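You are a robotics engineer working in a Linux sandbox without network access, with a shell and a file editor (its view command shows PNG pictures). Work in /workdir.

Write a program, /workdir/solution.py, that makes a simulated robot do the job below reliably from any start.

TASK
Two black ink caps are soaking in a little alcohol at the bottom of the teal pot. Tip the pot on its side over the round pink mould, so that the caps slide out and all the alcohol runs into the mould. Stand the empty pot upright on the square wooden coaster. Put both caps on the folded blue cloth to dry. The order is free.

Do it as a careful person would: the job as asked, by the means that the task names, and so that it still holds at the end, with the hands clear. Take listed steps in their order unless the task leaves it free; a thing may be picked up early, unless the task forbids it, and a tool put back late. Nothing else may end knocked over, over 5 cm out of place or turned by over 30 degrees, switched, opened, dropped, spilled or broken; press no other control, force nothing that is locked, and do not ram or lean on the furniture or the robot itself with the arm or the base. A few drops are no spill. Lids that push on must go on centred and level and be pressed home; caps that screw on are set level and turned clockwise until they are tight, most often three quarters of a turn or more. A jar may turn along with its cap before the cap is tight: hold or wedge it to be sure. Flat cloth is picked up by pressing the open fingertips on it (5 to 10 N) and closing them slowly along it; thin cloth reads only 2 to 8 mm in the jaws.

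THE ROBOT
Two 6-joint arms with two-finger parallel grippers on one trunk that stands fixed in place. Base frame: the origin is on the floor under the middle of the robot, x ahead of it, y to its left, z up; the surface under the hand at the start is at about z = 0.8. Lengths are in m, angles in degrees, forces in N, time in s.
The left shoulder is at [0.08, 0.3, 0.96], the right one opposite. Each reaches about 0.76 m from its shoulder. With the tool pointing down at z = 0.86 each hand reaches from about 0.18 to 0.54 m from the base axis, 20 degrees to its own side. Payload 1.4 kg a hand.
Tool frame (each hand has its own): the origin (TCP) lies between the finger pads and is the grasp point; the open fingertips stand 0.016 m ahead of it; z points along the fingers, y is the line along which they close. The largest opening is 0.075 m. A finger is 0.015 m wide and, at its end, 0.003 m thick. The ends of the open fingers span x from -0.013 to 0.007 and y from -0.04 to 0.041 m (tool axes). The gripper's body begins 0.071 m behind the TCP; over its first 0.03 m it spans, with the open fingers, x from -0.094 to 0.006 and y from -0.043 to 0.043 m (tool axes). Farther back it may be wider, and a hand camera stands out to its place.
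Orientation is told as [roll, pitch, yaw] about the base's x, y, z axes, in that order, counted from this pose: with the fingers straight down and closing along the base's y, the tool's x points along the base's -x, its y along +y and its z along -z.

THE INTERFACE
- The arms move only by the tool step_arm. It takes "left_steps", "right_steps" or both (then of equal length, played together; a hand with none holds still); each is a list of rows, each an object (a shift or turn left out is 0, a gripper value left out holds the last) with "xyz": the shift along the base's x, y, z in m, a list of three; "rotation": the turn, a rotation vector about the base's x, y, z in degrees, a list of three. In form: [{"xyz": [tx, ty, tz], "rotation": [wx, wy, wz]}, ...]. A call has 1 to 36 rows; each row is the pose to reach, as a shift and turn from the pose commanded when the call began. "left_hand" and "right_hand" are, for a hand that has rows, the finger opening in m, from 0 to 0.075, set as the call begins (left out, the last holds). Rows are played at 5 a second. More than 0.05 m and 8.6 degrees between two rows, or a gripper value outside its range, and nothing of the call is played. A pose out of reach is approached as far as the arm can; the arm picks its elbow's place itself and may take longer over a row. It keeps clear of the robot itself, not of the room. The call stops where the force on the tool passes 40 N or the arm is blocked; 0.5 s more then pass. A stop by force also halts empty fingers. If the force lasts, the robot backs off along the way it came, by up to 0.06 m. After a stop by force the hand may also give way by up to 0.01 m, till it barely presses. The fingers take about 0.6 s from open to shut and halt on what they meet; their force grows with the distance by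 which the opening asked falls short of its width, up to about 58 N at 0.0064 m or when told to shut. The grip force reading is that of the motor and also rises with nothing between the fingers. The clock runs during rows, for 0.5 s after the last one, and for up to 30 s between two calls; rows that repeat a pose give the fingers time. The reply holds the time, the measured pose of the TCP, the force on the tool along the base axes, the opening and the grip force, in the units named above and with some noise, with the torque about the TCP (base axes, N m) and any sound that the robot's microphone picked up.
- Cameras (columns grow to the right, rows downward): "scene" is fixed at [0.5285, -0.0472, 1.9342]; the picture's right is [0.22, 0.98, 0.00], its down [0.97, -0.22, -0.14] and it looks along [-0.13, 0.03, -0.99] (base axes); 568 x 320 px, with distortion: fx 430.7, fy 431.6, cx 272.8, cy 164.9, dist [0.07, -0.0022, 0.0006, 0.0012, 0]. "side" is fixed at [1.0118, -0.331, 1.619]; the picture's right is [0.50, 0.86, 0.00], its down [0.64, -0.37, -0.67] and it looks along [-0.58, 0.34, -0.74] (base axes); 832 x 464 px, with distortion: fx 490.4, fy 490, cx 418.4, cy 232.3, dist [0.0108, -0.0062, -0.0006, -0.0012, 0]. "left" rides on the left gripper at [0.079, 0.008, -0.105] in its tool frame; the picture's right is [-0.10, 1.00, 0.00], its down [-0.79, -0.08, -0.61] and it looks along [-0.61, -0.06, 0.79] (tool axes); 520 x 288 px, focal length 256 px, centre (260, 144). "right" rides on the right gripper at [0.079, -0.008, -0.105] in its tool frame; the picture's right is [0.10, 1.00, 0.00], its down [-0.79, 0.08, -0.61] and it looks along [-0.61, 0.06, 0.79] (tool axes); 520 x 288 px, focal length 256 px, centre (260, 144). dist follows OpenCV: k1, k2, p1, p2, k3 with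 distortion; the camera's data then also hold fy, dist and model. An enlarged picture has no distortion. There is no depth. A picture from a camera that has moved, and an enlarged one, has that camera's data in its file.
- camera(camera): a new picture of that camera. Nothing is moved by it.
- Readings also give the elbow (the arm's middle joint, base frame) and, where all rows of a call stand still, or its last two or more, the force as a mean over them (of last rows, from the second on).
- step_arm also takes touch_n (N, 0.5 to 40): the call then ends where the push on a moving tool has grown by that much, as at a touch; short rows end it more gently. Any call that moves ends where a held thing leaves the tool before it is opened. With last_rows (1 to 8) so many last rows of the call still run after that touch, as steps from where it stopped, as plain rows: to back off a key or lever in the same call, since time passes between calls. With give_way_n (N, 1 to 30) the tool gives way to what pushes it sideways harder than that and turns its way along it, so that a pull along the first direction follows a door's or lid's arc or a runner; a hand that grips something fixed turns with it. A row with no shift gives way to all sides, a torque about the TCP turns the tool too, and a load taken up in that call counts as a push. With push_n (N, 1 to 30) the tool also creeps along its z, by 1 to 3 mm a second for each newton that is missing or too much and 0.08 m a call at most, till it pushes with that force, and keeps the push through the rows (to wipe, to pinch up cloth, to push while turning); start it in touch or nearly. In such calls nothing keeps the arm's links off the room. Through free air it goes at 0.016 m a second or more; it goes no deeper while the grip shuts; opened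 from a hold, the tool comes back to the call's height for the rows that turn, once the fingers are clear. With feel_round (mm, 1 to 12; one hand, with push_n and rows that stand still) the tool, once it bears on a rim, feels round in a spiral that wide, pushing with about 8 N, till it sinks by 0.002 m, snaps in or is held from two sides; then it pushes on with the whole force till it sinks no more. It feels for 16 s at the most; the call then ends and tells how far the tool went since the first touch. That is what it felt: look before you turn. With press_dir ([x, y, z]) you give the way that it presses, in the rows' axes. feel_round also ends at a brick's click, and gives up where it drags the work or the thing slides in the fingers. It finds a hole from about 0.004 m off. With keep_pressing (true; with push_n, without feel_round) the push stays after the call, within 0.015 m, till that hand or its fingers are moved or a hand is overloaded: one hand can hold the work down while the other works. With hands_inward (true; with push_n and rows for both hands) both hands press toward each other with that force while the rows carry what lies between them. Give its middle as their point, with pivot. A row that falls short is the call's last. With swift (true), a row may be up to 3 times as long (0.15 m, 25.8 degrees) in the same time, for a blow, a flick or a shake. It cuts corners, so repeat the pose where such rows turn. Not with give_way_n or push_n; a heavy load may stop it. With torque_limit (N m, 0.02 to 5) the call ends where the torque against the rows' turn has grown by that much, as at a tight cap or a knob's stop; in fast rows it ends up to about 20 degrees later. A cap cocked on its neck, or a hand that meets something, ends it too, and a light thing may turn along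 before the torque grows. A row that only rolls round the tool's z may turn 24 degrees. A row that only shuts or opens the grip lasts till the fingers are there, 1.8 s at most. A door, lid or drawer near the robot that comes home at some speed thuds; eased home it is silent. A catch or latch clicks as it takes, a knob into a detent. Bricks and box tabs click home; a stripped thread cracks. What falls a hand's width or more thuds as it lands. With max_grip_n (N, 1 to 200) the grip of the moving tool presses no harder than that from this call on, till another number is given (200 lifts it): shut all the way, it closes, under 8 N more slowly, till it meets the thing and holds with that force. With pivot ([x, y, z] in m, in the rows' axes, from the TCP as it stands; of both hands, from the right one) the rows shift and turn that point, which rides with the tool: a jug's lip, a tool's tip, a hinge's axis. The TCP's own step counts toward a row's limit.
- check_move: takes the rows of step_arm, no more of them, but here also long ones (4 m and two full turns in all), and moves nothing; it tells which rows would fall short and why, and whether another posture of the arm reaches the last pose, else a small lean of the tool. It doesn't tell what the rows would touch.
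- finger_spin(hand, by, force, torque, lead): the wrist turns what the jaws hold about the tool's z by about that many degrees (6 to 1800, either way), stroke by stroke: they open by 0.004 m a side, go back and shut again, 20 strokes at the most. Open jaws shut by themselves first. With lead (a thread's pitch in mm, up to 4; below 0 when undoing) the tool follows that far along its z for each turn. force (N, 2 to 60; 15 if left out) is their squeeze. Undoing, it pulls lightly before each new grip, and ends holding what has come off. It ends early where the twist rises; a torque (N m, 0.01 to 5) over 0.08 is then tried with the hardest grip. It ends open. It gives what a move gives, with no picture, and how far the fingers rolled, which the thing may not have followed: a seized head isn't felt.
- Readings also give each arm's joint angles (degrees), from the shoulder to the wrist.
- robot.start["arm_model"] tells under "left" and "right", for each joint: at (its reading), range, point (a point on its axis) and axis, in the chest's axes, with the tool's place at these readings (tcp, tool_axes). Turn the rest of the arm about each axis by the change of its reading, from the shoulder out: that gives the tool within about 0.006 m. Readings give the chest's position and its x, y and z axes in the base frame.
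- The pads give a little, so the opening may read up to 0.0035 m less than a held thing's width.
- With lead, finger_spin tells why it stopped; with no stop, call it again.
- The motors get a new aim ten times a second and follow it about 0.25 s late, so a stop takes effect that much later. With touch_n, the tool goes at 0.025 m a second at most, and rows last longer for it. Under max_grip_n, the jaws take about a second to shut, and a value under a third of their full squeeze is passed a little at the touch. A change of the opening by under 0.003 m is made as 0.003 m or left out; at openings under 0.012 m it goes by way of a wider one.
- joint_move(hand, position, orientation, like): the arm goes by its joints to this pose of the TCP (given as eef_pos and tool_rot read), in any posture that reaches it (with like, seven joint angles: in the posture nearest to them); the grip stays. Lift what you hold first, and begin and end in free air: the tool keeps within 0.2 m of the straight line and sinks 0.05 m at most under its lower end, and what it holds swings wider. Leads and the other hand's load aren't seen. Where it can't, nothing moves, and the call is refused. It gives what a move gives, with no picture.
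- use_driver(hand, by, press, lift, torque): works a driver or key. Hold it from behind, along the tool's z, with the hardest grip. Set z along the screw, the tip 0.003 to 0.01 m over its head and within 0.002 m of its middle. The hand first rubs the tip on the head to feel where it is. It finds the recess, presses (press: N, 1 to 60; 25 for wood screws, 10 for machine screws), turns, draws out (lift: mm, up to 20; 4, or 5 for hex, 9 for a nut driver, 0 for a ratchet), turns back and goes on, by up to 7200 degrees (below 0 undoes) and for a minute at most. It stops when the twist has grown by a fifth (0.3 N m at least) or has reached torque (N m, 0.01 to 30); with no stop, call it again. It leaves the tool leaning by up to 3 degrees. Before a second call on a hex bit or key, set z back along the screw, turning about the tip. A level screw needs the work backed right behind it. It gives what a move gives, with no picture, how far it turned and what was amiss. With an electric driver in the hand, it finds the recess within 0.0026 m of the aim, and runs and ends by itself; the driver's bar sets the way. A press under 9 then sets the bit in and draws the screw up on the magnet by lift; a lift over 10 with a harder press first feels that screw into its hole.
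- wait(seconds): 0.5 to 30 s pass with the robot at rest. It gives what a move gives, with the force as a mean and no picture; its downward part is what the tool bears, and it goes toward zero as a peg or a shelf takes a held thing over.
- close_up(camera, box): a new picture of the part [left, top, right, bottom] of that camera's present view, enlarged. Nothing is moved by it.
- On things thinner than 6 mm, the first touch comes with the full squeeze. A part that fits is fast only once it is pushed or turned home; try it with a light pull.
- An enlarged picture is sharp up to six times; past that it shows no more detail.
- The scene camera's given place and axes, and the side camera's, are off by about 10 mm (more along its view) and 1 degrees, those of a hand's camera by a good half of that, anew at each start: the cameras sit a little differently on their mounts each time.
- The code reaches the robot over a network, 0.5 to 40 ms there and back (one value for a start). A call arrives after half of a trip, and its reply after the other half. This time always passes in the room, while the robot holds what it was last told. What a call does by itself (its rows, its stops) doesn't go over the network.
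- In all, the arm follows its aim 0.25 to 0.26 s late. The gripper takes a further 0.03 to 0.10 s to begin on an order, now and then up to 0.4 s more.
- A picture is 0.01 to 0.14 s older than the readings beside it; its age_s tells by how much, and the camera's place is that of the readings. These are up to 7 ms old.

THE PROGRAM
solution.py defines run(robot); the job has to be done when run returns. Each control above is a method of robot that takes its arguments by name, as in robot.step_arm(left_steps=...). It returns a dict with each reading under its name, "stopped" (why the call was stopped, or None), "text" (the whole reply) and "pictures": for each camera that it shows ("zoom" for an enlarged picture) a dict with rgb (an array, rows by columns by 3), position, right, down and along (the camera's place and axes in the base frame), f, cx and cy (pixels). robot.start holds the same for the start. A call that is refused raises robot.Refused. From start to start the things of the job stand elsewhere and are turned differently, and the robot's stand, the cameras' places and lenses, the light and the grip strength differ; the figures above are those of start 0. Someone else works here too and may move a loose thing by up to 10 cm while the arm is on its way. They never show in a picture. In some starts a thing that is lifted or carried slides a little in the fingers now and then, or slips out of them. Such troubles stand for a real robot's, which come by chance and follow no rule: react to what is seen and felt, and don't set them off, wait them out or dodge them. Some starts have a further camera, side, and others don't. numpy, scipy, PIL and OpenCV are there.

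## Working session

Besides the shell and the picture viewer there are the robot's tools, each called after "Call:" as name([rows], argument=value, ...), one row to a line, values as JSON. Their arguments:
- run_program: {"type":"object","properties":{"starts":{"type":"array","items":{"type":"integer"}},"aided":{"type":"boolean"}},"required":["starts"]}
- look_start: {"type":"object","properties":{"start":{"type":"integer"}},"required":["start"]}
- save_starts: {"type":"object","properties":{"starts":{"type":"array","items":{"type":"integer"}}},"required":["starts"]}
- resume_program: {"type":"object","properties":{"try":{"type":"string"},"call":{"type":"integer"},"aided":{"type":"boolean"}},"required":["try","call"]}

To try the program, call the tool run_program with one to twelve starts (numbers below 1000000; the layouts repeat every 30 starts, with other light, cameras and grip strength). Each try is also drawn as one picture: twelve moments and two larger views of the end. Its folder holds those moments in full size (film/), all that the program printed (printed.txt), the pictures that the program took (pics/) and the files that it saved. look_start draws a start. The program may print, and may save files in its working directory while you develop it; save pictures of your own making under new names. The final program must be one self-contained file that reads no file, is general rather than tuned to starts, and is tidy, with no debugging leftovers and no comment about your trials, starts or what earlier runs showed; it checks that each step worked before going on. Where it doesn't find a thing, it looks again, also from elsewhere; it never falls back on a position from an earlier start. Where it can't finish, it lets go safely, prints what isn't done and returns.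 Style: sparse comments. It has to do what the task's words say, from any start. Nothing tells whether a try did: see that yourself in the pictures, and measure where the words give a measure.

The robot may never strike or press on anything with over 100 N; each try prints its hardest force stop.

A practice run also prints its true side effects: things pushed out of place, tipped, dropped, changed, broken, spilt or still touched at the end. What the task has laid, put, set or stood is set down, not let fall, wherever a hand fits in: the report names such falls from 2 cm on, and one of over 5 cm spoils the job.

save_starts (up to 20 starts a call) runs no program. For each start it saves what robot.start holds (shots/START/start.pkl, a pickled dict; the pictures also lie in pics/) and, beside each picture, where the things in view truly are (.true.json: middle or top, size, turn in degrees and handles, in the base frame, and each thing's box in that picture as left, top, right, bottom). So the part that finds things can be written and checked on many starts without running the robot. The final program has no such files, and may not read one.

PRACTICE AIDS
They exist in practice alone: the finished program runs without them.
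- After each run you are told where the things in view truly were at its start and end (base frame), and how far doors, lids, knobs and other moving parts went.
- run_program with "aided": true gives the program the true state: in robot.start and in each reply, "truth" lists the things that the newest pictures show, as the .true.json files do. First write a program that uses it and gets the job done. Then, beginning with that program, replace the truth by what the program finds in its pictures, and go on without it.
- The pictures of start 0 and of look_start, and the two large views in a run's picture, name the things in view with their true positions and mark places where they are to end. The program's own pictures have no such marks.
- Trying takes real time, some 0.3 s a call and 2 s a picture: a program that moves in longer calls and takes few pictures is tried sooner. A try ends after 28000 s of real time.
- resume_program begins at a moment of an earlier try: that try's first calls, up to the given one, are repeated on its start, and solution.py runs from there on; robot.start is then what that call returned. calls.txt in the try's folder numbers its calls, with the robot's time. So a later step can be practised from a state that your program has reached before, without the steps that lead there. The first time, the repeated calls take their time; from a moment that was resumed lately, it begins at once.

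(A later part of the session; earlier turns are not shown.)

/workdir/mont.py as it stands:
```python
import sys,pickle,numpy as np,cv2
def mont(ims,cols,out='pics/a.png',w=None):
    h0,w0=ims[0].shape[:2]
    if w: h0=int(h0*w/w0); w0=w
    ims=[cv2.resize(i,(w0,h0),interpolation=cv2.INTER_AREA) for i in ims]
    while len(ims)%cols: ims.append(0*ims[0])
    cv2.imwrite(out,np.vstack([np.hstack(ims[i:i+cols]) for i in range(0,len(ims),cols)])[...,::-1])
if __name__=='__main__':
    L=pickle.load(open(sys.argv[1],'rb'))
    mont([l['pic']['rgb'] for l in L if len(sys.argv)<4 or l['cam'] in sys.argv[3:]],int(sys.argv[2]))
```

View /workdir/pics/b.png

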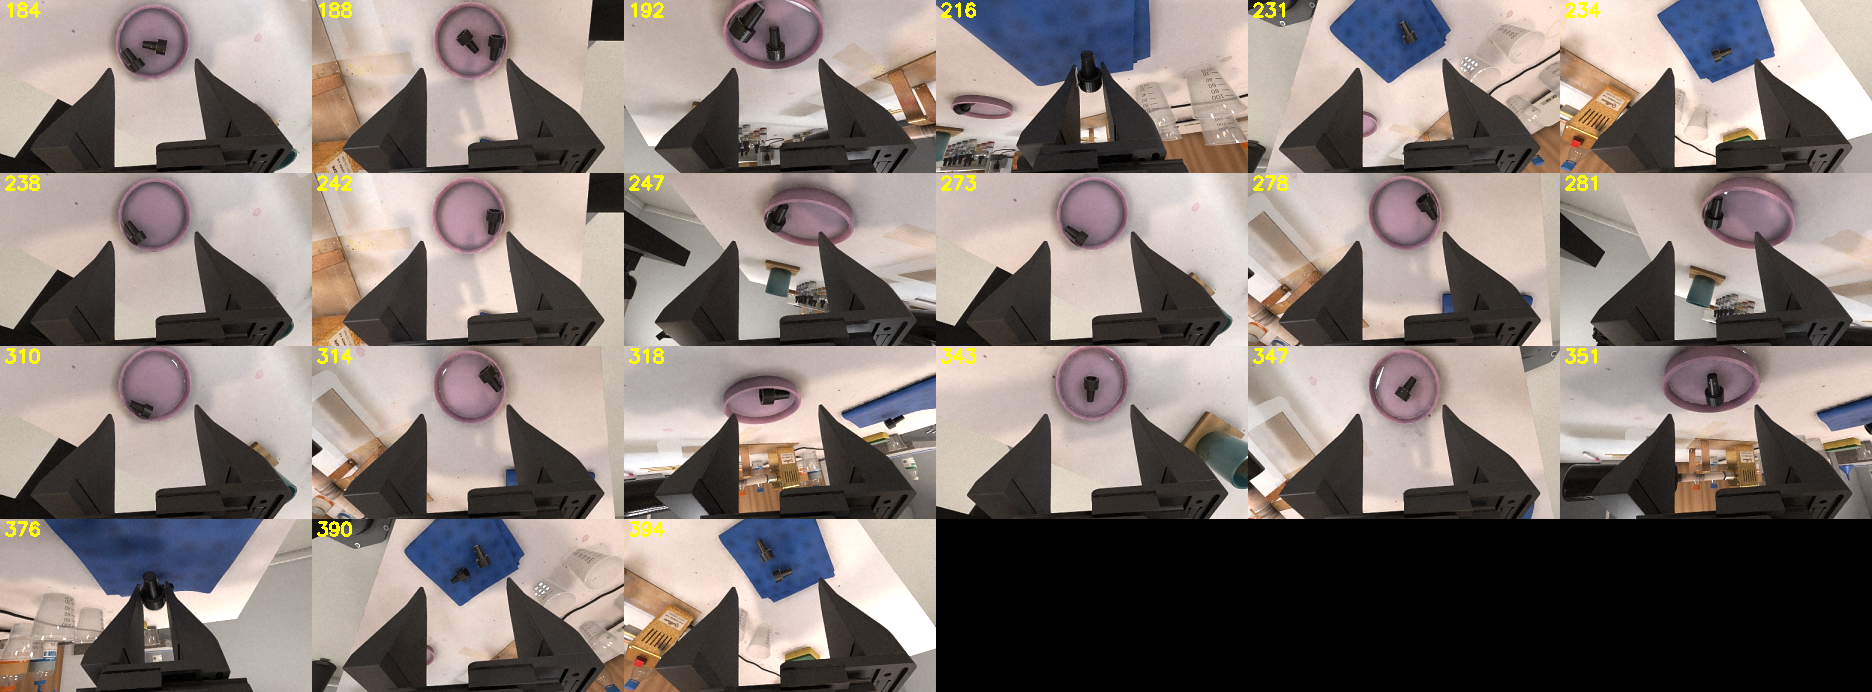

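```bash
cd /workdir; cmp solution.py final_v20.py && echo same; cat src/f_caps.py
```

```text
same


# ---------------------------------------------------------------- the caps

CAP_FORCE, HOVER, GIVE, WELL_ON_CLOTH = 12, 0.05, 0.017, 0.055
PAD = np.array([-0.002, 0.0, TIP_AHEAD - 0.008])
# Place along the cap from its middle, width there, whether the jaws close along the axis, handicap.
CAP_HOLDS = [(-0.009, 2 * CAP_R, False, 0.0), (0.0095, 0.011, False, 1.0), (0.0, CAP_H, True, 4.0)]
CAP_WIDTHS = [(width - 0.0035, width + 0.003) for _, width, _, _ in CAP_HOLDS]
PICKS = attitudes(np.arange(-180, 180, 7.5), np.arange(-10, 46, 9.0), np.arange(-21, 22, 7.0))
Pick = namedtuple("Pick", "cost room pose opening")


def finger_points(opening):
    """The lower parts of both fingers."""
    levels = ((0, -0.011, 0.003), (0.008, -0.0165, 0.0045), (0.015, -0.022, 0.006), (0.022, -0.028, 0.008))
    one = [(x, opening / 2 + out, TIP_AHEAD - up) for up, back, thick in levels
           for x in np.linspace(back, 0.007, 3) for out in (0, thick)]
    return np.vstack([one, np.multiply(one, [1, -1, 1])])


def distances_to_cap(points, cap):
    """From the points to the skirt, and to the nozzle."""
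    pose = cap_pose(cap)
    along = (points - pose.p) @ pose.r[:, 2]
    radial = np.linalg.norm(points - pose.p - along[..., None] * pose.r[:, 2], axis=-1)
    skirt = np.hypot((radial - CAP_R).clip(0), (abs(along + (CAP_H - CAP_SKIRT) / 2) - CAP_SKIRT / 2).clip(0))
    return skirt, np.hypot((radial - NOZZLE_R).clip(0), (abs(along) - CAP_H / 2).clip(0))


class CapHand:
    """Finds the caps and moves them to the cloth with one arm."""

    def __init__(self, world, arm, watch):
        self.world, self.arm, self.watch = world, arm, watch
        self.tried = []

    def find(self, middle, radius, distance=0.24, on_cloth=False):
        """The caps that are or are not well on the cloth, around a place or a named thing, seen from two sides."""
        def wanted(points):
            return (np.linalg.norm(points[..., :2] - self.world.place("cloth"), axis=-1) < WELL_ON_CLOTH) == on_cloth

        def target():
            xy = self.world.place(middle) if isinstance(middle, str) else middle
            return on_table(xy, self.world.floor(np.asarray(xy)))

        views = []
        for _ in range(4):
            aimed = target()
            self.arm.travel(self.arm.facing(aimed, distance, (0, -45 if len(views) else 45)))
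            view = self.world.look(self.arm.hand)[0]
            views = views + [view] if gap(aimed, target()) < 0.012 else []
            if len(views) == 2:
                return CapFinder(views, target(), radius).find(self.world.floor, wanted)
        raise Setback("things keep moving")

    def room(self, points, others):
        """Clearance of finger points from the mould's rim and from other caps."""
        radial = abs(self.world.inset("mould", points) - (MOULD_R - MOULD_INNER) / 2) - (MOULD_R - MOULD_INNER) / 2
        above = points[..., 2] - TABLE - MOULD_H
        rim = np.hypot(radial.clip(0), above.clip(0)) + np.minimum(np.maximum(radial, above), 0)
        return np.min([rim] + [d + 0.002 for other in others for d in distances_to_cap(points, other)], 0).min(-1)

    def awkwardness(self, poses):
        arm, world = self.arm, self.world
        return (arm.strain(poses) + arm.strain(shifted(poses, -HOVER * poses.r[..., 2]))
                + penalty(world.headroom(poses, HAND_BODY), 0.01, 0.003) + 10 * world.venture(poses, HAND_BODY))

    def best_pick(self, cap, others, turns=PICKS):
        world, pose = self.world, cap_pose(cap)
        axis, floor = pose.r[:, 2], TABLE + world.floor(pose.p)
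        picks = []
        for place, width, lengthwise, handicap in CAP_HOLDS:
            if lengthwise and abs(axis[2]) > 0.6:
                continue
            slant = np.degrees(np.arcsin(abs(turns[..., 1] @ unit(axis * [1, 1, not lengthwise])).clip(0, 1)))
            slant = 90 - slant if lengthwise else slant
            usable = slant <= max(26, slant.min())
            r, slant = turns[usable], slant[usable]
            opening = width + 0.013
            wide, shut = finger_points(opening), finger_points(width)
            way = np.vstack([wide, shut, wide[wide[:, 2] == TIP_AHEAD] - UP * 0.008])
            for aside in np.linspace(-0.005, 0.005, 5):
                poses = Pose(pose.p + place * axis - r @ (PAD + [aside, 0, 0]), r)
                raised = np.maximum(floor + 0.003 - TABLE - lowest(poses, wide), 0)
                poses = shifted(poses, -(raised / -r[:, 2, 2])[:, None] * r[..., 2])
                room = self.room(apply(poses, way), others)
                if width < CAP_R + NOZZLE_R:
                    room = np.minimum(room, distances_to_cap(apply(poses, shut), cap)[0].min(-1) + 0.002)
                cost = (handicap + np.square(slant / 10) + np.square(aside / 0.003) + np.square(raised / 0.0025)
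                        + np.square(r[:, 2, 1] / 0.2) + np.square(r[:, 2, 0] / 0.5) + penalty(room, 0.005, 0.0012)
                        + self.awkwardness(poses))
                for earlier in self.tried:
                    if gap(earlier.p, pose.p) < 0.025:
                        cost += 12 * np.exp(4 * ((r * earlier.r).sum((1, 2)) - 3))
                i = cost.argmin()
                picks.append(Pick(cost[i], room[i], pick(poses, i), opening))
        return min(picks, key=lambda p: p.cost)

    def hover_over(self, pose, cap, others):
        """Look at the caps from just over the grasp; gives them as they are seen from there."""
        arm = self.arm
        hover = shifted(pose, -HOVER * pose.r[:, 2])
        arm.travel(hover)
        arm.settle(hover, 0.003)
        view = self.world.look(arm.hand)[0]
        finder = CapFinder([view], cap[:3], 0.05)
        # One picture tells nothing along its line of sight, so the caps are only shifted across it.
        across = np.linalg.svd([cap[:3] - view.camera.p])[2][1:] @ np.eye(3, 5) * 0.002
        others = [finder.refine(other, [cap], across) for other in others]
        seen = finder.refine(cap, others, across)
        if finder.quality(seen, others) < 0.35 or np.linalg.norm(seen - cap) > 0.01:
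            raise Setback("the cap is not where it was")
        return seen, others

    def take(self, caps, laid):
        """Pick up the cap that is easier to get at; gives it as it lay, or None if it had to be freed first."""
        arm = self.arm
        choices = [(cap, [other for other in caps + laid if 0 < gap(other, cap) < 0.08]) for cap in caps]
        chosen, (cap, others) = min(((self.best_pick(*c), c) for c in choices), key=lambda p: p[0].cost)
        if chosen.room < 0.001 and self.world.inset("mould", cap[:3]) > 0:
            return self.rake(cap, others)
        cap, others = self.hover_over(chosen.pose, cap, others)
        chosen = self.best_pick(cap, others, about("z", np.arange(-6, 7, 3.0)) @ chosen.pose.r)
        self.tried.append(chosen.pose)
        self.descend(chosen.pose, chosen.opening)
        if not arm.grip(CAP_FORCE, CAP_WIDTHS):
            arm.fingers(chosen.opening)
            raise Setback("the fingers did not get a good hold of the cap")
        self.tried.pop()
        return cap

    def descend(self, pose, opening):
        arm = self.arm
        arm.fingers(opening)
        arm.creep(pose, step=0.006, within=0.0015, tries=3, give=GIVE)
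        if not arm.near(pose, 0.009):
            raise Setback("something is in the hand's way")

    def rake(self, cap, others):
        """Draw a cap off the rim with one of the open fingers."""
        arm, opening = self.arm, 0.04

        def stroke(lying, turns):
            pose = cap_pose(lying)
            skirt = pose.p + CAP_HOLDS[0][0] * pose.r[:, 2]
            inward = unit(np.r_[self.world.place("mould") - skirt[:2], 0])
            poses = Pose(skirt + 0.005 * inward - turns @ PAD, turns)
            lift = MOULD_H + 0.003 - lowest(poses, finger_points(opening))
            poses = shifted(poses, lift[:, None] * UP)
            cost = arm.strain(poses) + np.square(turns[:, 2, 1] / 0.12) - 20 * abs(turns[..., 1] @ inward)
            return pick(poses, cost.argmin()), inward

        pose, _ = stroke(cap, PICKS)
        pose, inward = stroke(self.hover_over(pose, cap, others)[0], pose.r[None])
        self.descend(pose, opening)
        arm.creep(shifted(pose, 0.022 * inward), step=0.005, within=0.003)
        arm.withdraw()

    def lay(self, cap, laid):
        """Carry the held cap low over to the cloth and set it down there, away from one that lies there."""
        world, arm = self.world, self.arm
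        start = arm.pose
        rise = CLOTH_H - max(lowest(cap_pose(cap), np.vstack(CAP_PARTS)), world.floor(cap[:3]))

        def goal():
            middle = world.place("cloth")
            x, y, yaws = grid(*[np.linspace(-0.033, 0.033, 7)] * 2, np.arange(-180, 180, 6.0))
            spots, r = middle + np.stack([x, y], 1), about("z", yaws)
            poses = Pose(np.column_stack([spots, 0 * x + cap[2] + rise]) + r @ (start.p - cap[:3]), r @ start.r)
            wish = middle + unit(middle - cap[:2]) * (-0.026 if laid else 0.026)
            cost = np.square((spots - wish) / 0.02).sum(1) + self.awkwardness(poses)
            cost += np.square((arm.joints(poses) - arm.joints(start)) / 60).sum(1)
            cost += penalty(self.room(apply(poses, finger_points(0.045)), laid), 0.01, 0.003)
            way = np.linspace(spots, spots - 0.12 * unit(spots - cap[:2]), 9)
            for other in laid:
                cost += penalty(np.linalg.norm(way - other[:2], axis=-1).min(0), 0.045, 0.005)
            return pick(poses, cost.argmin())

        above = UP * 0.018
        arm.creep(shifted(start, UP * rise + above), step=0.012, within=0.004)
        for _ in range(3):
            aimed, pose = world.place("cloth"), goal()
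            arm.glide(shifted(pose, above))
            self.watch("cloth")
            if gap(aimed, world.place("cloth")) < 0.015:
                break
        arm.creep(pose, step=0.006, tries=2, give=GIVE)
        self.let_go()

    def let_go(self):
        arm = self.arm
        if arm.holding:
            height = lowest(arm.pose, FINGERTIPS) - self.world.floor(arm.pose.p)
            if height > 0.022:
                arm.creep(shifted(arm.pose, (0.018 - height) * UP))
            arm.fingers(min(arm.width + 0.014, OPEN))
        arm.withdraw()
```

```bash
cd /workdir; cat src/g_job.py; cat src/d_arm.py
```

```text
# ---------------------------------------------------------------- the job

SEARCH_SPOTS = [(0.45, 0.05), (0.45, -0.25), (0.42, 0.3), (0.55, -0.1), (0.55, 0.18), (0.33, -0.1), (0.33, 0.18)]


class Job:
    def __init__(self, robot):
        self.world = World(robot)
        self.arms = {hand: Arm(self.world, hand) for hand in SIDES}
        self.pot_hands = {hand: PotHand(self.world, arm, self.watch) for hand, arm in self.arms.items()}
        self.cap_hand = CapHand(self.world, self.arms["left"], self.watch)
        self.active, self.holder = None, None
        self.pours, self.laid = 0, []
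        self.emptied = self.stood = self.checked = False
        self.home, self.lost_at = None, []

    def use(self, hand, watching=None):
        """Give the table to one hand; the other one stands by."""
        other = "left" if hand == "right" else "right"
        if watching is not None or self.active == other:
            self.arms[other].park(None if watching is None else on_table(self.world.place(watching)))
        self.active = hand
        return self.arms[hand]

    def overview(self, names=BODIES):
        return {name: fit for camera in self.world.fixed for name, fit in self.world.look(camera, names)[1].items()}

    def watch(self, name):
        hand = "left" if name == "cloth" or self.active == "right" else "right"
        return {**self.world.look(hand, [name])[1], **self.overview([name])}

    def locate(self, name):
        """Make sure of a thing's place, from the fixed cameras or else with the hands'."""
        world = self.world
        if name in self.overview():
            return
        spots = ([world.place(name)] if name in world.known else []) + SEARCH_SPOTS
        for spot in spots:
            arm = self.use("left" if spot[1] > 0.1 else "right")
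            arm.travel(arm.facing(on_table(spot), 0.36))
            if name in world.look(arm.hand)[1]:
                return
            world.known.discard(name)
        raise Setback(f"the {name} is not to be seen")

    def prepare(self):
        """Find everything, and learn each arm's errors from views of the mould."""
        world = self.world
        for arm in self.arms.values():
            arm.park()
        self.overview()
        for name in BODIES:
            if name not in world.known:
                self.locate(name)
        for hand in SIDES:
            arm = self.use(hand)
            for wrist in ((0, 0), (30, 60), (-30, -60)):
                arm.travel(arm.facing(on_table(world.place("mould")), wrist=wrist))
                self.overview()
                world.look(hand)
            world.sight_fingertips(hand)
        self.home = world.place("pot")

    def hold_pot(self, hand, watching):
        if self.holder not in (None, hand):
            self.put_pot_aside()
        self.use(hand, watching)
        if self.holder is None:
            self.locate("pot")
            self.use(hand)
            self.pot_hands[hand].take()
            self.holder, self.stood = hand, False
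        return self.pot_hands[hand]

    def put_pot_aside(self):
        world, hand = self.world, self.pot_hands[self.holder]
        spots = self.home + np.column_stack(grid(*[np.linspace(-0.1, 0.1, 11)] * 2))
        free = -np.max([world.inset(name, spots) for name in ("mould", "coaster", "cloth")], 0)
        spot = spots[(np.linalg.norm(spots - self.home, axis=1) / 0.05 + penalty(free, POT_R + 0.02, 0.005)).argmin()]
        hand.carry(hand.upright(spot, 0.0), self.pours > 0)
        hand.stand(spot, 0.0)
        self.holder = None

    def empty_pot(self):
        lifted, self.world.lifted = self.world.lifted, {"pot"}
        costs = {hand: self.pot_hands[hand].plan()[1] + (hand == "left") * 45 for hand in SIDES}
        self.world.lifted = lifted
        hand = self.hold_pot(min(costs, key=costs.get), "mould")
        if hand.pour(self.pours > 0 and not self.laid):
            self.pours, self.emptied = self.pours + 1, True
        elif hand.slid:
            self.put_pot_aside()

    def mould_looks_empty(self):
        """Whether the fixed cameras see the mould with nothing black in it."""
        world, shares = self.world, []
        disc = np.vstack([prism(radius, MOULD_H, MOULD_H, 24) for radius in np.linspace(0.005, 0.04, 8)])
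        for camera in world.fixed:
            view, seen = world.look(camera, ["mould"])
            if seen:
                shares.append(np.mean(view.sample(view.black, view.project(on_table(world.place("mould")) + disc)) > 0))
        return bool(shares) and max(shares) < 0.03

    def stand_pot(self):
        world = self.world
        if self.holder is None:
            self.locate("coaster")
        hand = self.hold_pot("right" if world.place("coaster")[1] < 0.05 else "left", "coaster")
        aimed = world.place("coaster")
        hand.carry(hand.upright(aimed, COASTER_H), True)
        if self.pours == 1 and not self.laid and self.mould_looks_empty():
            self.emptied = False
            raise Setback("the caps have not slid out")
        self.watch("coaster")
        if gap(aimed, world.place("coaster")) < 0.012:
            hand.stand(world.place("coaster"), COASTER_H)
            self.holder = None
            hand.arm.travel(hand.arm.facing(on_table(aimed, 0.03), 0.33))
            self.stood = "pot" in world.look(hand.arm.hand)[1] or "pot" in self.overview()
            self.stood = self.stood and self.pot_centred()

    def pot_centred(self):
        return gap(self.world.place("pot"), self.world.place("coaster")) < 0.014

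    def stray_caps(self, spots):
        """Look around the spots for a cap that fell or rolled away."""
        def loose(*where):
            return [cap for cap in self.cap_hand.find(*where) if all(gap(cap, laid) > 0.012 for laid in self.laid)]

        for spot in spots:
            for cap in loose(spot, 0.13, 0.33):
                caps = loose(cap[:2], 0.045)
                if caps:
                    return caps
        return []

    def count_laid(self):
        self.laid = self.cap_hand.find("cloth", CLOTH_SIDE / 2, 0.28, on_cloth=True)
        return len(self.laid)

    def move_cap(self):
        world, hand, caps = self.world, self.cap_hand, []
        self.use("left")
        if self.lost_at and world.inset("cloth", self.lost_at[0]) > -0.08:
            if self.count_laid() == 2:
                return
            caps = self.stray_caps(self.lost_at)
        caps = caps or hand.find("mould", MOULD_R)
        if not caps:
            if self.count_laid() == 2:
                return
            mould, cloth = world.place("mould"), world.place("cloth")
            around = [mould + 0.13 * np.array(way) for way in ((0, -1), (-1, 0), (1, 0))]
            caps = self.stray_caps(self.lost_at + [(mould + cloth) / 2, mould, cloth] + around)
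        if caps:
            cap = hand.take(caps, self.laid)
            if cap is not None:
                hand.lay(cap, self.laid)
                self.lost_at = []
                self.count_laid()
        elif self.pours < 3:
            self.emptied = False
        else:
            raise Setback("a cap is not to be found")

    def check_all(self):
        """With the hands clear, see that pot and cloth are still as they were left."""
        cloth = self.world.place("cloth")
        self.clear_hands()
        self.overview()
        self.stood = self.pot_centred()
        if gap(cloth, self.world.place("cloth")) > 0.02:
            self.use("left")
            self.count_laid()
        else:
            self.checked = self.stood

    def recover(self):
        """After a setback: keep hold of the pot, and get any other hand out of the way."""
        if self.active is None:
            return
        arm, hand = self.arms[self.active], self.pot_hands[self.active]
        self.world.call("wait", seconds=1)
        if self.holder and arm.holding:
            return hand.right(self.world.place("mould"))
        self.holder, self.lost_at = None, [arm.pose.p[:2]]
        low = lowest(arm.pose) < CRUISE / 2
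        if not arm.holding:
            arm.held_width = None
        if "pot" in self.world.lifted or (low and arm.pose.r[2, 2] > -0.55):
            hand.let_go()
        elif low:
            self.cap_hand.let_go()
        arm.fingers(OPEN)
        arm.park()
        self.overview()

    def next_step(self):
        if self.home is None:
            return self.prepare
        if not self.emptied:
            return self.empty_pot
        if not self.stood:
            return self.stand_pot
        if len(self.laid) < 2:
            return self.move_cap
        return None if self.checked else self.check_all

    def clear_hands(self):
        if self.holder:
            self.put_pot_aside()
        for arm in self.arms.values():
            arm.park()
        self.active = None

    def undone(self):
        tasks = [("the pot is not emptied", self.pours > 0), ("the pot is not on the coaster", self.stood),
                 ("not both caps are on the cloth", len(self.laid) == 2)]
        return [text for text, done in tasks if not done]


def run(robot):
    job, setbacks, troubled = Job(robot), 0, False
    for _ in range(40):
        step = job.recover if troubled else job.next_step()
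        if step is None or (setbacks > 9 and not troubled):
            break
        try:
            step()
            troubled = False
        except (Setback, robot.Refused) as trouble:
            print(f"Setback: {trouble}.")
            setbacks, troubled = setbacks + 1, True
    if not job.checked:
        with suppress(Setback, robot.Refused):
            job.clear_hands()
    print("Not done: " + "; ".join(job.undone()) + "." if job.undone() else "Done.")


# ---------------------------------------------------------------- arm

CRUISE = 0.11


def attitudes(yaws, leans, sways):
    yaw, lean, sway = grid(yaws, leans, sways)
    return about("z", yaw) @ about("y", -lean) @ about("x", sway) @ DOWN


LOOKS = attitudes(np.arange(-180, 180, 10.0), np.arange(-30, 50, 8.0), np.arange(-56, 57, 8.0))


class Arm:
    """Moves one hand; all poses are true ones, as far as the world knows the arm's errors."""

    def __init__(self, world, hand):
        self.world, self.hand, self.side = world, hand, SIDES[hand]
        self.held_width = None

    @property
    def pose(self):
        return self.world.corrected(self.hand, read_pose(self.world.reading, self.hand))

    @property
    def width(self):
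        return self.world.reading[self.hand + "_gripper_width"]

    @property
    def holding(self):
        return self.held_width is not None and self.width > 0.4 * self.held_width

    def joints(self, pose):
        return joints_for(pose, self.side)

    def strain(self, pose):
        return penalty(slack(self.joints(pose)), 10, 3)

    def follow(self, poses, step=0.035, angle=7.0, **options):
        """Play straight pieces through the poses. Shifts count from the read pose, which keeps the sag out."""
        origin = read_pose(self.world.reading, self.hand)
        path = [origin]
        for pose in poses:
            start, end = path[-1], self.world.corrected(self.hand, pose, -1)
            distance, rotation = apart(start, end)
            sweep = abs(self.joints(end) - self.joints(start))[:3].max()
            count = int(max(distance / step, rotation / angle, sweep / 8)) + 1
            path += [between(start, end, (i + 1) / count) for i in range(count)]
        path = path[1:] + path[-1:] * 2
        for i in range(0, len(path), 36):
            rows = [{"xyz": (pose.p - origin.p).tolist(), "rotation": turn_vector(pose.r @ origin.r.T).tolist()}
                    for pose in path[i:i + 36]]
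            reply = self.world.call("step_arm", **{self.hand + "_steps": rows}, **options)
            origin = path[i + len(rows) - 1]
            distance, rotation = apart(read_pose(reply, self.hand), origin)
            if self.held_width and not self.holding:
                self.held_width = None
                raise Setback(f"something slipped out of the {self.hand} hand")
            if reply["stopped"]:
                raise Setback(reply["stopped"])
            if "out of reach" in reply["text"] and (distance > 0.035 or rotation > 12):
                raise Setback(f"the {self.hand} arm fell short")

    def near(self, target, within):
        distance, rotation = apart(self.pose, target)
        return distance < within and rotation < 700 * within

    def settle(self, target, within=0.002, tries=4):
        """Correct what friction and load leave over."""
        for _ in range(tries):
            if not self.near(target, within):
                self.follow([target])

    def creep(self, target, step=0.01, within=0.002, tries=4, give=np.inf):
        """Go straight, correcting on the way; held up from below by more than give, ease off and stop."""
        start, behind = self.pose, np.zeros(3)
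        count = int(apart(start, target)[0] / step) + 1
        for i in range(1, count + tries + 1):
            aim = between(start, target, min(i / count, 1))
            if i > count and self.near(target, within):
                break
            self.follow([aim], step=0.005)
            behind += self.pose.p - aim.p
            if behind[2] > give:
                return self.follow([shifted(self.pose, 0.6 * behind)])

    def within_reach(self, pose):
        """The pose, leant forward as far as the arm needs."""
        across = np.cross(unit((pose.p - shoulder(self.side)) * [1, 1, 0]), UP)
        leans = np.arange(0, 41, 2.0)
        poses = Pose(np.tile(pose.p, (len(leans), 1)), turn(np.outer(leans, across)) @ pose.r)
        return pick(poses, (self.strain(poses) + leans / 5).argmin())

    def travel(self, target):
        """Go by the joints, over everything on the table."""
        start, end = self.joints(self.pose), self.joints(target)
        path = forward(np.linspace(start, end, int(abs(end - start).max() / 10) + 2), self.side)
        lift = np.maximum(CRUISE - lowest(path), 0)
        self.follow([self.within_reach(shifted(pick(path, i), UP * lift[i])) for i in range(len(lift))] + [target])

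    def glide(self, target):
        """Go level at the present height, the wrist turning the way that its joints allow."""
        start, end = self.pose, self.joints(target)
        for share in (0.25, 0.5, 0.75, 1.0):
            r = forward(self.joints(start) * (1 - share) + end * share, self.side).r
            self.follow([Pose(between(start, target, share).p, r)], step=0.02, angle=6)
        self.settle(target, 0.003)

    def withdraw(self):
        """Draw empty fingers back the way they point, then open them."""
        self.creep(shifted(self.pose, -0.045 * self.pose.r[:, 2]), step=0.016, within=0.01)
        self.fingers(OPEN)

    def fingers(self, width, force=200):
        self.held_width = None
        self.follow([self.pose] * 6, max_grip_n=force, **{self.hand + "_hand": width})

    def grip(self, force, widths):
        """Shut the fingers; True if they come to rest within one of the ranges."""
        self.fingers(0.0, force)
        if any(least < self.width < most for least, most in widths):
            self.held_width = self.width
        return self.holding

    def facing(self, target, distance=0.29, wrist=(0, 0)):
        """A pose from which the hand's camera looks down on the target, with the wrist joints near a wish."""
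        poses = Pose(target - LOOKS @ (LENS + distance * GAZE), LOOKS)
        cost = self.strain(poses) + penalty(lowest(poses), CRUISE, 0.006) + 5 * (1 + LOOKS[:, 2] @ GAZE)
        return pick(poses, (cost + np.square((self.joints(poses)[:, 4:] - wrist) / 25).sum(1)).argmin())

    def park(self, watching=None):
        spot = np.array([0.28, 0.45 * self.side, 0.98])
        if watching is None:
            return self.travel(Pose(spot, about("z", 30 * self.side) @ DOWN))
        poses = Pose(np.tile(spot + [0, 0, 0.04], (len(LOOKS), 1)), LOOKS)
        aim = (unit(watching - poses.p - LOOKS @ LENS) * (LOOKS @ GAZE)).sum(1)
        return self.travel(pick(poses, (self.strain(poses) - 60 * aim).argmin()))
```

```bash
cd /workdir; ls; ls runs | tail -15; cat t27.py; cat t23.py; cat dev_tail.py 2>/dev/null || cat src/dev_tail.py; cat look_only.py
```

```text
D.pkl
__pycache__
base.py
build.py
capviews.pkl
core.py
cs.py
dev_tail.py
dev_tail_base.py
exp1.py
exp_tail.py
final_v19.py
final_v20.py
gv.py
kin.py
lg.sh
log.txt
look_only.py
mk
mm.sh
mock.py
mock2.py
mont.py
pics
plan.py
rec.pkl
replay.py
runs
shots
solution.py
solution_dev.py
src
src_v11
src_v16
src_v19
src_v20
srch.py
start0
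summ.py
t1.py
t10.py
t11.py
t12.py
t13.py
t14.py
t15.py
t16.py
t17.py
t18.py
t19.py
t2.py
t20.py
t21.py
t22.py
t23.py
t24.py
t25.py
t26.py
t27.py
t3.py
t4.py
t5.py
t6.py
t7.py
t8.py
t9.py
tab.py
vis.py
030_start135
030_start136
030_start137
030_start138
030_start139
031_start140
031_start141
031_start142
031_start143
031_start144
031_start145
031_start146
031_start147
031_start148
031_start149
# t27.py RUN... : per try, the two top views after the pour that together show most of the table round the mould
import glob,json,sys,cv2,numpy as np,os,itertools
from core import *
def load(f):
    j=json.load(open(f[:-4]+'.json')); j['rgb']=cv2.imread(f)[...,::-1].copy()
    return View(j,Pose(np.array(j['position']),np.array([j['right'],j['down'],j['along']]).T))
n=236; g=np.linspace(.125,-.125,n); X,Y=np.meshgrid(g,g,indexing='ij'); ring=(np.hypot(X,Y)>.058)&(np.hypot(X,Y)<.12)
def rect(v,c):
    P=np.stack([c[0]+X,c[1]+Y,np.full_like(X,0.8)],-1)
    px=v.project(P.reshape(-1,3)).reshape(n,n,2).astype(np.float32)
    return cv2.remap(v.rgb,px[...,0],px[...,1],cv2.INTER_CUBIC),v.framed(px.reshape(-1,2)).reshape(n,n)
ims=[]
for r in sys.argv[1:]:
  for d in sorted(glob.glob(f'runs/{r}_start*')):
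    R=sorted(glob.glob(d+'/pics/*_right.png')); L=sorted(glob.glob(d+'/pics/*_left.png'))
    last=os.path.basename(R[-1])[:3]; best=[]
    for f in [f for f in L if os.path.basename(f)[:3]>last]:
        v=load(f)
        m=cv2.morphologyEx((v.colour['pink']>0).astype(np.uint8),cv2.MORPH_OPEN,np.ones((3,3)))
        k,lab,st,c=cv2.connectedComponentsWithStats(m)
        if k<2: continue
        i=1+st[1:,4].argmax()
        if st[i,4]<1500: continue
        x,y,w,h=st[i,:4]
        im,ins=rect(v,v.on_level(np.array([[x+w/2,y+h/2]]),0.81)[0]); ok=ins&(im.max(-1)>75)
        best.append((im,ok,min(1,w*h/7000)))
    pair=max(itertools.combinations(best,2),key=lambda p:(np.maximum(p[0][1]*p[0][2],p[1][1]*p[1][2])*ring).sum()+.2*((p[0][1]*p[0][2]+p[1][1]*p[1][2])*ring).sum())
    for im,ok,_ in pair:
        im=np.clip((im*(185/np.median(im[ok&ring]))-185)*1.5+185,0,255).astype(np.uint8)
        cv2.putText(im,d.split('start')[1],(4,16),0,0.55,(255,0,0),2); ims.append(im)
while len(ims)%8: ims.append(np.zeros_like(ims[0]))
cv2.imwrite('pics/b.png',np.vstack([np.hstack(ims[i:i+8]) for i in range(0,len(ims),8)])[...,::-1])
import glob,json,sys,cv2,numpy as np,re
from core import *
from mont import mont
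ims=[]
for d in sorted(glob.glob(f'runs/{sys.argv[1]}_start*')):
    def load(f):
        j=json.load(open(f[:-4]+'.json')); j['rgb']=cv2.imread(f)[...,::-1].copy()
        return View(j,Pose(np.array(j['position']),np.array([j['right'],j['down'],j['along']]).T))
    def crop(v,colour):
        m=cv2.morphologyEx((v.colour[colour]>0).astype(np.uint8),cv2.MORPH_OPEN,np.ones((3,3)))
        n,_,st,c=cv2.connectedComponentsWithStats(m)
        if n<2: return None,0
        i=1+st[1:,4].argmax(); x,y,w,h,a=st[i]; s=int(max(w,h)*1.35)+6
        return cv2.resize(cv2.getRectSubPix(v.rgb,(s,s),(x+w/2,y+h/2)),(190,190),interpolation=cv2.INTER_CUBIC),a
    R=sorted(glob.glob(d+'/pics/*_right.png')); L=sorted(glob.glob(d+'/pics/*_left.png'))
    pot=crop(load(R[-1]),'teal')[0]; cloth=crop(load(L[-1]),'blue')[0]
    mould=max((crop(load(f),'pink') for f in L[-7:-2]),key=lambda t:t[1])[0]
    im=np.vstack([pot,mould,cloth]); im=np.clip(im*1.25,0,255).astype(np.uint8)
    cv2.putText(im,d.split('start')[1],(4,16),0,0.6,(255,255,0),2); ims.append(im)
cv2.imwrite('pics/a.png',np.hstack(ims)[...,::-1])


import pickle as _pk, traceback as _tb, time as _time
np.set_printoptions(precision=1, suppress=True, linewidth=220)
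_LOG = open('log.txt', 'w', buffering=1)
_N = {'mould': 'coaster mould', 'pot': 'tool pot', 'coaster': 'wooden coaster', 'cloth': 'folded cleaning cloth'}
_REC, _T = [], {}
def _p(*a): print(len(_REC), *a, file=_LOG)
class _R:
    def __init__(s, r): s.r = r; s.start = r.start; s.Refused = r.Refused
    def __getattr__(s, n):
        def f(**k):
            o = getattr(s.r, n)(**k); _REC.append((n, k, o))
            if n == 'camera':
                _T['caps'] = [t for t in o.get('truth') or [] if t['name'] == 'ink bottle cap' and t['centre'][2] < 0.865]
            for t in o.get('truth') or []: _T[t['name']] = t
            for l in o.get('text', '').split('\n'):
                if 'sound' in l or 'hear' in l: _p('   SOUND', l[:150])
            if o.get('stopped'): _p('   STOPPED', o['stopped'])
            return o
        return f
def _wrap(cls, name, after=None, before=None):
    if not hasattr(cls, name): return
    f = getattr(cls, name)
    def g(s, *a, **k):
        if before: before(s, *a, **k)
        r = f(s, *a, **k)
        if after: after(s, r, *a, **k)
        return r
    setattr(cls, name, g)
def _look(w, r, cam, *a, **k):
    _p('look', cam, ' '.join(f"{n}:{f.cover:.2f}{(w.place(n) - _T[_N[n]]['centre'][:2]) * 1000 if _N[n] in _T else w.place(n) * 1000}" for n, f in r[1].items()))
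    _REC[-1][2]['_cam'] = tuple(r[0].camera); _REC[-1][2]['_args'] = (tuple(a[0]) if a else tuple(BODIES), set(w.lifted))
_wrap(World, 'look', _look)
def _learn(w, n, fit, sg, moved):
    i = w._innovation(*sg); u = w._surprise(*i)
    if n in w.known and (moved or u > SURPRISE): _p('   surprise', n, round(u), moved, round(fit.cover, 2), i[0])
_wrap(World, '_learn', before=_learn)
_wrap(World, 'sight_fingertips', lambda w, r, h: _p('tips', h, w.state[w.slot[h]], np.sqrt(np.diag(w.cov))[w.slot[h]]))
def _follow(a, r, poses, *x, **k):
    o = a.world.reading
    _p('   mv', a.hand[0], len(poses), a.pose.p * 1000, 'err', (a.pose.p - poses[-1].p) * 1000, round(apart(a.pose, poses[-1])[1], 1), 'q', a.joints(a.pose).round().astype(int), 'w', round(a.width * 1000, 1), 'F', o[a.hand + '_wrist_force'])
_wrap(Arm, 'follow', _follow)
def _hold(h, r):
    p = h.pot; t = _T.get('tool pot'); c = p.p + p.r[:, 2] * POT_H / 2
    _p('hold', r, 'p', h.hold.p * 1000, 'r', turn_vector(h.hold.r @ (about('y', -GRIP_LEAN) @ DOWN).T), 'tilt', round(np.degrees(np.arccos(p.r[2, 2])), 1), t and (t['tilt'], (c - t['centre']) * 1000, t['foot_top_z']))
_wrap(PotHand, 'check_hold', _hold)
_wrap(PotHand, 'plan', lambda h, r: _p('plan', r[0][::3].tolist(), round(r[1], 1)))
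for _n in ('take', 'pour', 'carry', 'stand', 'let_go', 'right'):
    _wrap(PotHand, _n, before=lambda h, *a, _n=_n, **k: _p('==', _n, h.world.reading['time_s']))
def _capstr(c):
    t = min(_T.get('caps') or [None], key=lambda t: gap(t['centre'], c) if t else 0)
    return f"{np.r_[c[:3] * 1000, c[3:]].round().astype(int).tolist()}" + (f" true {t['tilt']} d {(c[:3] - t['centre']) * 1000}" if t else '')
_wrap(CapHand, 'find', lambda h, r, *a, **k: _p('caps', a[0], [_capstr(c) for c in r], 'of', [t['centre'] for t in _T.get('caps', [])]))
_wrap(CapHand, 'hover_over', lambda h, r, *a: _p('hover', _capstr(r[0])))
_wrap(CapHand, 'best_pick', lambda h, r, *a: _p('pick cost', round(r.cost, 1), 'room', round(r.room * 1000, 1), 'open', round(r.opening, 3), h.arm.joints(r.pose).round(), 'zrow', r.pose.r[2].round(2).tolist()))
_wrap(CapFinder, 'quality', lambda h, r, c, *a: _p('  quality', round(float(r), 2), _capstr(c)))
_wrap(Arm, 'grip', lambda a, r, *x: _p('grip', r, round(a.width * 1000, 1), a.world.reading[a.hand + '_gripper_force']))
for _n in ('take', 'rake', 'lay'):
    _wrap(CapHand, _n, before=lambda h, *a, _n=_n, **k: _p('== cap', _n, h.world.reading['time_s']))
_wrap(Job, 'recover', before=lambda j: _p('== recover'))
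_print = print
def print(*a, **k):
    _print(*a, **k)
    if not k: _print(len(_REC), 'PRINT', *a, file=_LOG)
_run = run
def run(robot):
    t0 = _time.process_time()
    try:
        _run(_R(robot))
    except Exception:
        _p(_tb.format_exc()); print(_tb.format_exc()[-300:])
    _p('cpu', _time.process_time() - t0)
    _pk.dump((robot.start, _REC), open('rec.pkl', 'wb'))
import cv2, numpy as np
TARGET = np.array([0.466 + 0.02, 0.088 - 0.03, 0.82])
def run(robot):
    for cam in ('left', 'side', 'scene'):
        p = robot.camera(camera=cam)['pictures'][cam]
        d = TARGET - np.array(p['position']); z = d @ p['along']
        u, v = p['cx'] + p['f'] * (d @ p['right']) / z, p['cy'] + p['f'] * (d @ p['down']) / z
        s = 0.11 * p['f'] / z; h, w = p['rgb'].shape[:2]
        o = robot.close_up(camera=cam, box=[int(max(u - s, 0)), int(max(v - .62 * s, 0)), int(min(u + s, w)), int(min(v + .62 * s, h))])
        cv2.imwrite(f'z_all_{cam}.jpg', o['pictures']['zoom']['rgb'][..., ::-1])
    cv2.imwrite('z_all_right.jpg', robot.camera(camera='right')['pictures']['right']['rgb'][..., ::-1])
    print(robot.start['right_eef_pos'], robot.start['right_tool_rot'])
```

```bash
cd /workdir; python3 t27.py 031; python3 t23.py 031; cat runs/031_start148/printed.txt; sed -n 235,385p runs/031_start148/calls.txt | cut -c1-170
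```

```text
Setback: stopped in row 5 (left hand): the held thing left the tool; the commanded pose is now the measured one.
Setback: the fingers did not get a good hold of the cap.
Setback: the fingers did not get a good hold of the cap.
Done.
235 376.3 s step_arm
236 376.4 s camera
237 376.7 s camera
238 384.7 s step_arm
239 385.7 s wait
240 385.8 s camera
241 393.9 s step_arm
242 395.7 s step_arm
243 396.7 s wait
244 396.7 s camera
245 405.4 s step_arm
246 406.4 s wait
247 406.4 s camera
248 409.3 s step_arm
249 410.6 s step_arm
250 412.0 s step_arm
251 413.3 s step_arm
252 414.6 s step_arm
253 416.0 s step_arm
254 417.3 s step_arm
255 418.6 s step_arm
256 419.8 s step_arm
257 421.3 s step_arm
258 422.4 s step_arm
259 423.6 s step_arm
260 424.7 s step_arm
261 428.6 s step_arm
262 430.9 s step_arm
263 432.5 s wait
264 434.0 s step_arm
265 435.9 s step_arm
266 437.9 s step_arm
267 440.2 s step_arm
268 442.3 s step_arm
269 448.1 s step_arm
270 448.1 s camera
271 448.5 s camera
272 456.4 s step_arm
273 457.4 s wait
274 457.4 s camera
275 465.7 s step_arm
276 467.4 s step_arm
277 468.4 s wait
278 468.5 s camera
279 473.9 s step_arm
280 474.9 s wait
281 474.9 s camera
282 477.7 s step_arm
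283 479.0 s step_arm
284 480.3 s step_arm
285 481.7 s step_arm
286 482.8 s step_arm
287 483.9 s step_arm
288 485.1 s step_arm
289 486.4 s step_arm
290 487.7 s step_arm
291 489.0 s step_arm
292 493.8 s step_arm
293 496.1 s step_arm
294 497.6 s wait
295 499.2 s step_arm
296 501.1 s step_arm
297 502.8 s step_arm
298 505.6 s step_arm
299 507.7 s step_arm
300 512.9 s step_arm
301 512.9 s camera
302 513.3 s camera
303 521.1 s step_arm
304 522.2 s wait
305 522.2 s camera
306 530.5 s step_arm
307 532.6 s step_arm
308 533.6 s wait
309 533.6 s camera
310 540.2 s step_arm
311 541.3 s wait
312 541.3 s camera
313 544.2 s step_arm
314 545.6 s step_arm
315 546.7 s step_arm
316 547.8 s step_arm
317 549.0 s step_arm
318 550.1 s step_arm
319 551.4 s step_arm
320 552.7 s step_arm
321 554.1 s step_arm
322 555.4 s step_arm
323 556.5 s step_arm
324 557.6 s step_arm
325 558.8 s step_arm
326 561.9 s step_arm
327 563.5 s step_arm
328 565.4 s step_arm
329 566.7 s step_arm
330 568.1 s step_arm
331 569.8 s step_arm
332 571.6 s step_arm
333 573.3 s step_arm
334 575.0 s step_arm
335 576.0 s wait
336 576.0 s camera
337 576.3 s camera
338 576.4 s camera
339 577.8 s step_arm
340 579.1 s step_arm
341 580.5 s step_arm
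342 581.8 s step_arm
343 584.1 s step_arm
344 585.6 s step_arm
345 587.6 s step_arm
346 589.5 s step_arm
347 591.9 s step_arm
348 599.0 s step_arm
349 600.0 s wait
350 600.1 s camera
351 605.8 s step_arm
352 606.8 s wait
353 606.8 s camera
354 612.5 s step_arm
355 614.0 s step_arm
356 614.0 s camera
357 614.4 s camera
```

```bash
cd /workdir; ls runs/031_start148/ runs/031_start148/pics | grep -v json | tr '\n' ' '; wc -l runs/031_start148/calls.txt; sed -n '1,3p;150,240p' runs/031_start148/calls.txt | tr '\n' ';'
```

```text
runs/031_start148/: calls.txt film film.png pics printed.txt solution.py  runs/031_start148/pics: 000_left.png 000_right.png 000_scene.png 000_side.png 004_scene.png 005_side.png 008_scene.png 009_side.png 011_left.png 014_scene.png 015_side.png 017_left.png 020_scene.png 021_side.png 023_left.png 024_left.png 028_scene.png 029_side.png 031_right.png 034_scene.png 035_side.png 037_right.png 040_scene.png 041_side.png 043_right.png 044_right.png 047_scene.png 048_side.png 053_right.png 058_right.png 063_right.png 070_right.png 076_right.png 080_right.png 083_right.png 089_right.png 090_left.png 091_scene.png 092_side.png 101_right.png 102_left.png 103_scene.png 104_side.png 109_right.png 110_left.png 111_scene.png 112_side.png 121_right.png 126_right.png 130_right.png 148_right.png 152_right.png 155_right.png 157_scene.png 158_side.png 160_left.png 161_scene.png 162_side.png 163_right.png 179_right.png 184_left.png 188_left.png 192_left.png 216_left.png 217_scene.png 218_side.png 231_left.png 234_left.png 238_left.png 242_left.png 247_left.png 269_scene.png 270_side.png 273_left.png 278_left.png 281_left.png 306_scene.png 307_side.png 310_left.png 314_left.png 318_left.png 339_scene.png 340_side.png 343_left.png 347_left.png 351_left.png 376_left.png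 377_scene.png 378_side.png 390_left.png 394_left.png 397_scene.png 398_side.png 357 runs/031_start148/calls.txt
1 3.2 s step_arm;2 6.3 s step_arm;3 6.3 s camera;150 203.4 s step_arm;151 205.6 s step_arm;152 207.5 s step_arm;153 210.8 s step_arm;154 211.9 s wait;155 211.9 s camera;156 215.3 s step_arm;157 221.1 s step_arm;158 222.1 s wait;159 222.1 s camera;160 230.2 s step_arm;161 232.7 s step_arm;162 233.8 s wait;163 233.8 s camera;164 244.6 s step_arm;165 245.6 s wait;166 245.6 s camera;167 248.3 s step_arm;168 249.6 s step_arm;169 251.0 s step_arm;170 252.3 s step_arm;171 253.6 s step_arm;172 254.9 s step_arm;173 256.3 s step_arm;174 257.6 s step_arm;175 258.9 s step_arm;176 260.1 s step_arm;177 261.2 s step_arm;178 262.3 s step_arm;179 265.3 s step_arm;180 266.8 s step_arm;181 268.5 s step_arm;182 270.3 s step_arm;183 272.1 s step_arm;184 273.8 s step_arm;185 275.5 s step_arm;186 277.2 s step_arm;187 278.3 s wait;188 278.3 s camera;189 278.4 s camera;190 278.7 s camera;191 280.0 s step_arm;192 281.3 s step_arm;193 282.7 s step_arm;194 284.0 s step_arm;195 286.3 s step_arm;196 287.9 s step_arm;197 289.8 s step_arm;198 291.3 s step_arm;199 293.6 s step_arm;200 296.8 s step_arm;201 297.8 s wait;202 297.8 s camera;203 303.5 s step_arm;204 304.6 s wait;205 304.6 s camera;206 313.8 s step_arm;207 314.8 s wait;208 314.9 s camera;209 322.9 s step_arm;210 325.4 s step_arm;211 326.4 s wait;212 326.4 s camera;213 336.1 s step_arm;214 337.5 s step_arm;215 338.5 s wait;216 338.5 s camera;217 341.7 s step_arm;218 343.1 s step_arm;219 344.4 s step_arm;220 345.7 s step_arm;221 346.8 s step_arm;222 348.2 s step_arm;223 349.5 s step_arm;224 350.8 s step_arm;225 352.2 s step_arm;226 355.3 s step_arm;227 357.3 s step_arm;228 358.8 s wait;229 361.1 s step_arm;230 362.7 s step_arm;231 364.6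 s step_arm;232 366.3 s step_arm;233 368.9 s step_arm;234 371.0 s step_arm;235 376.3 s step_arm;236 376.4 s camera;237 376.7 s camera;238 384.7 s step_arm;239 385.7 s wait;240 385.8 s camera;
```

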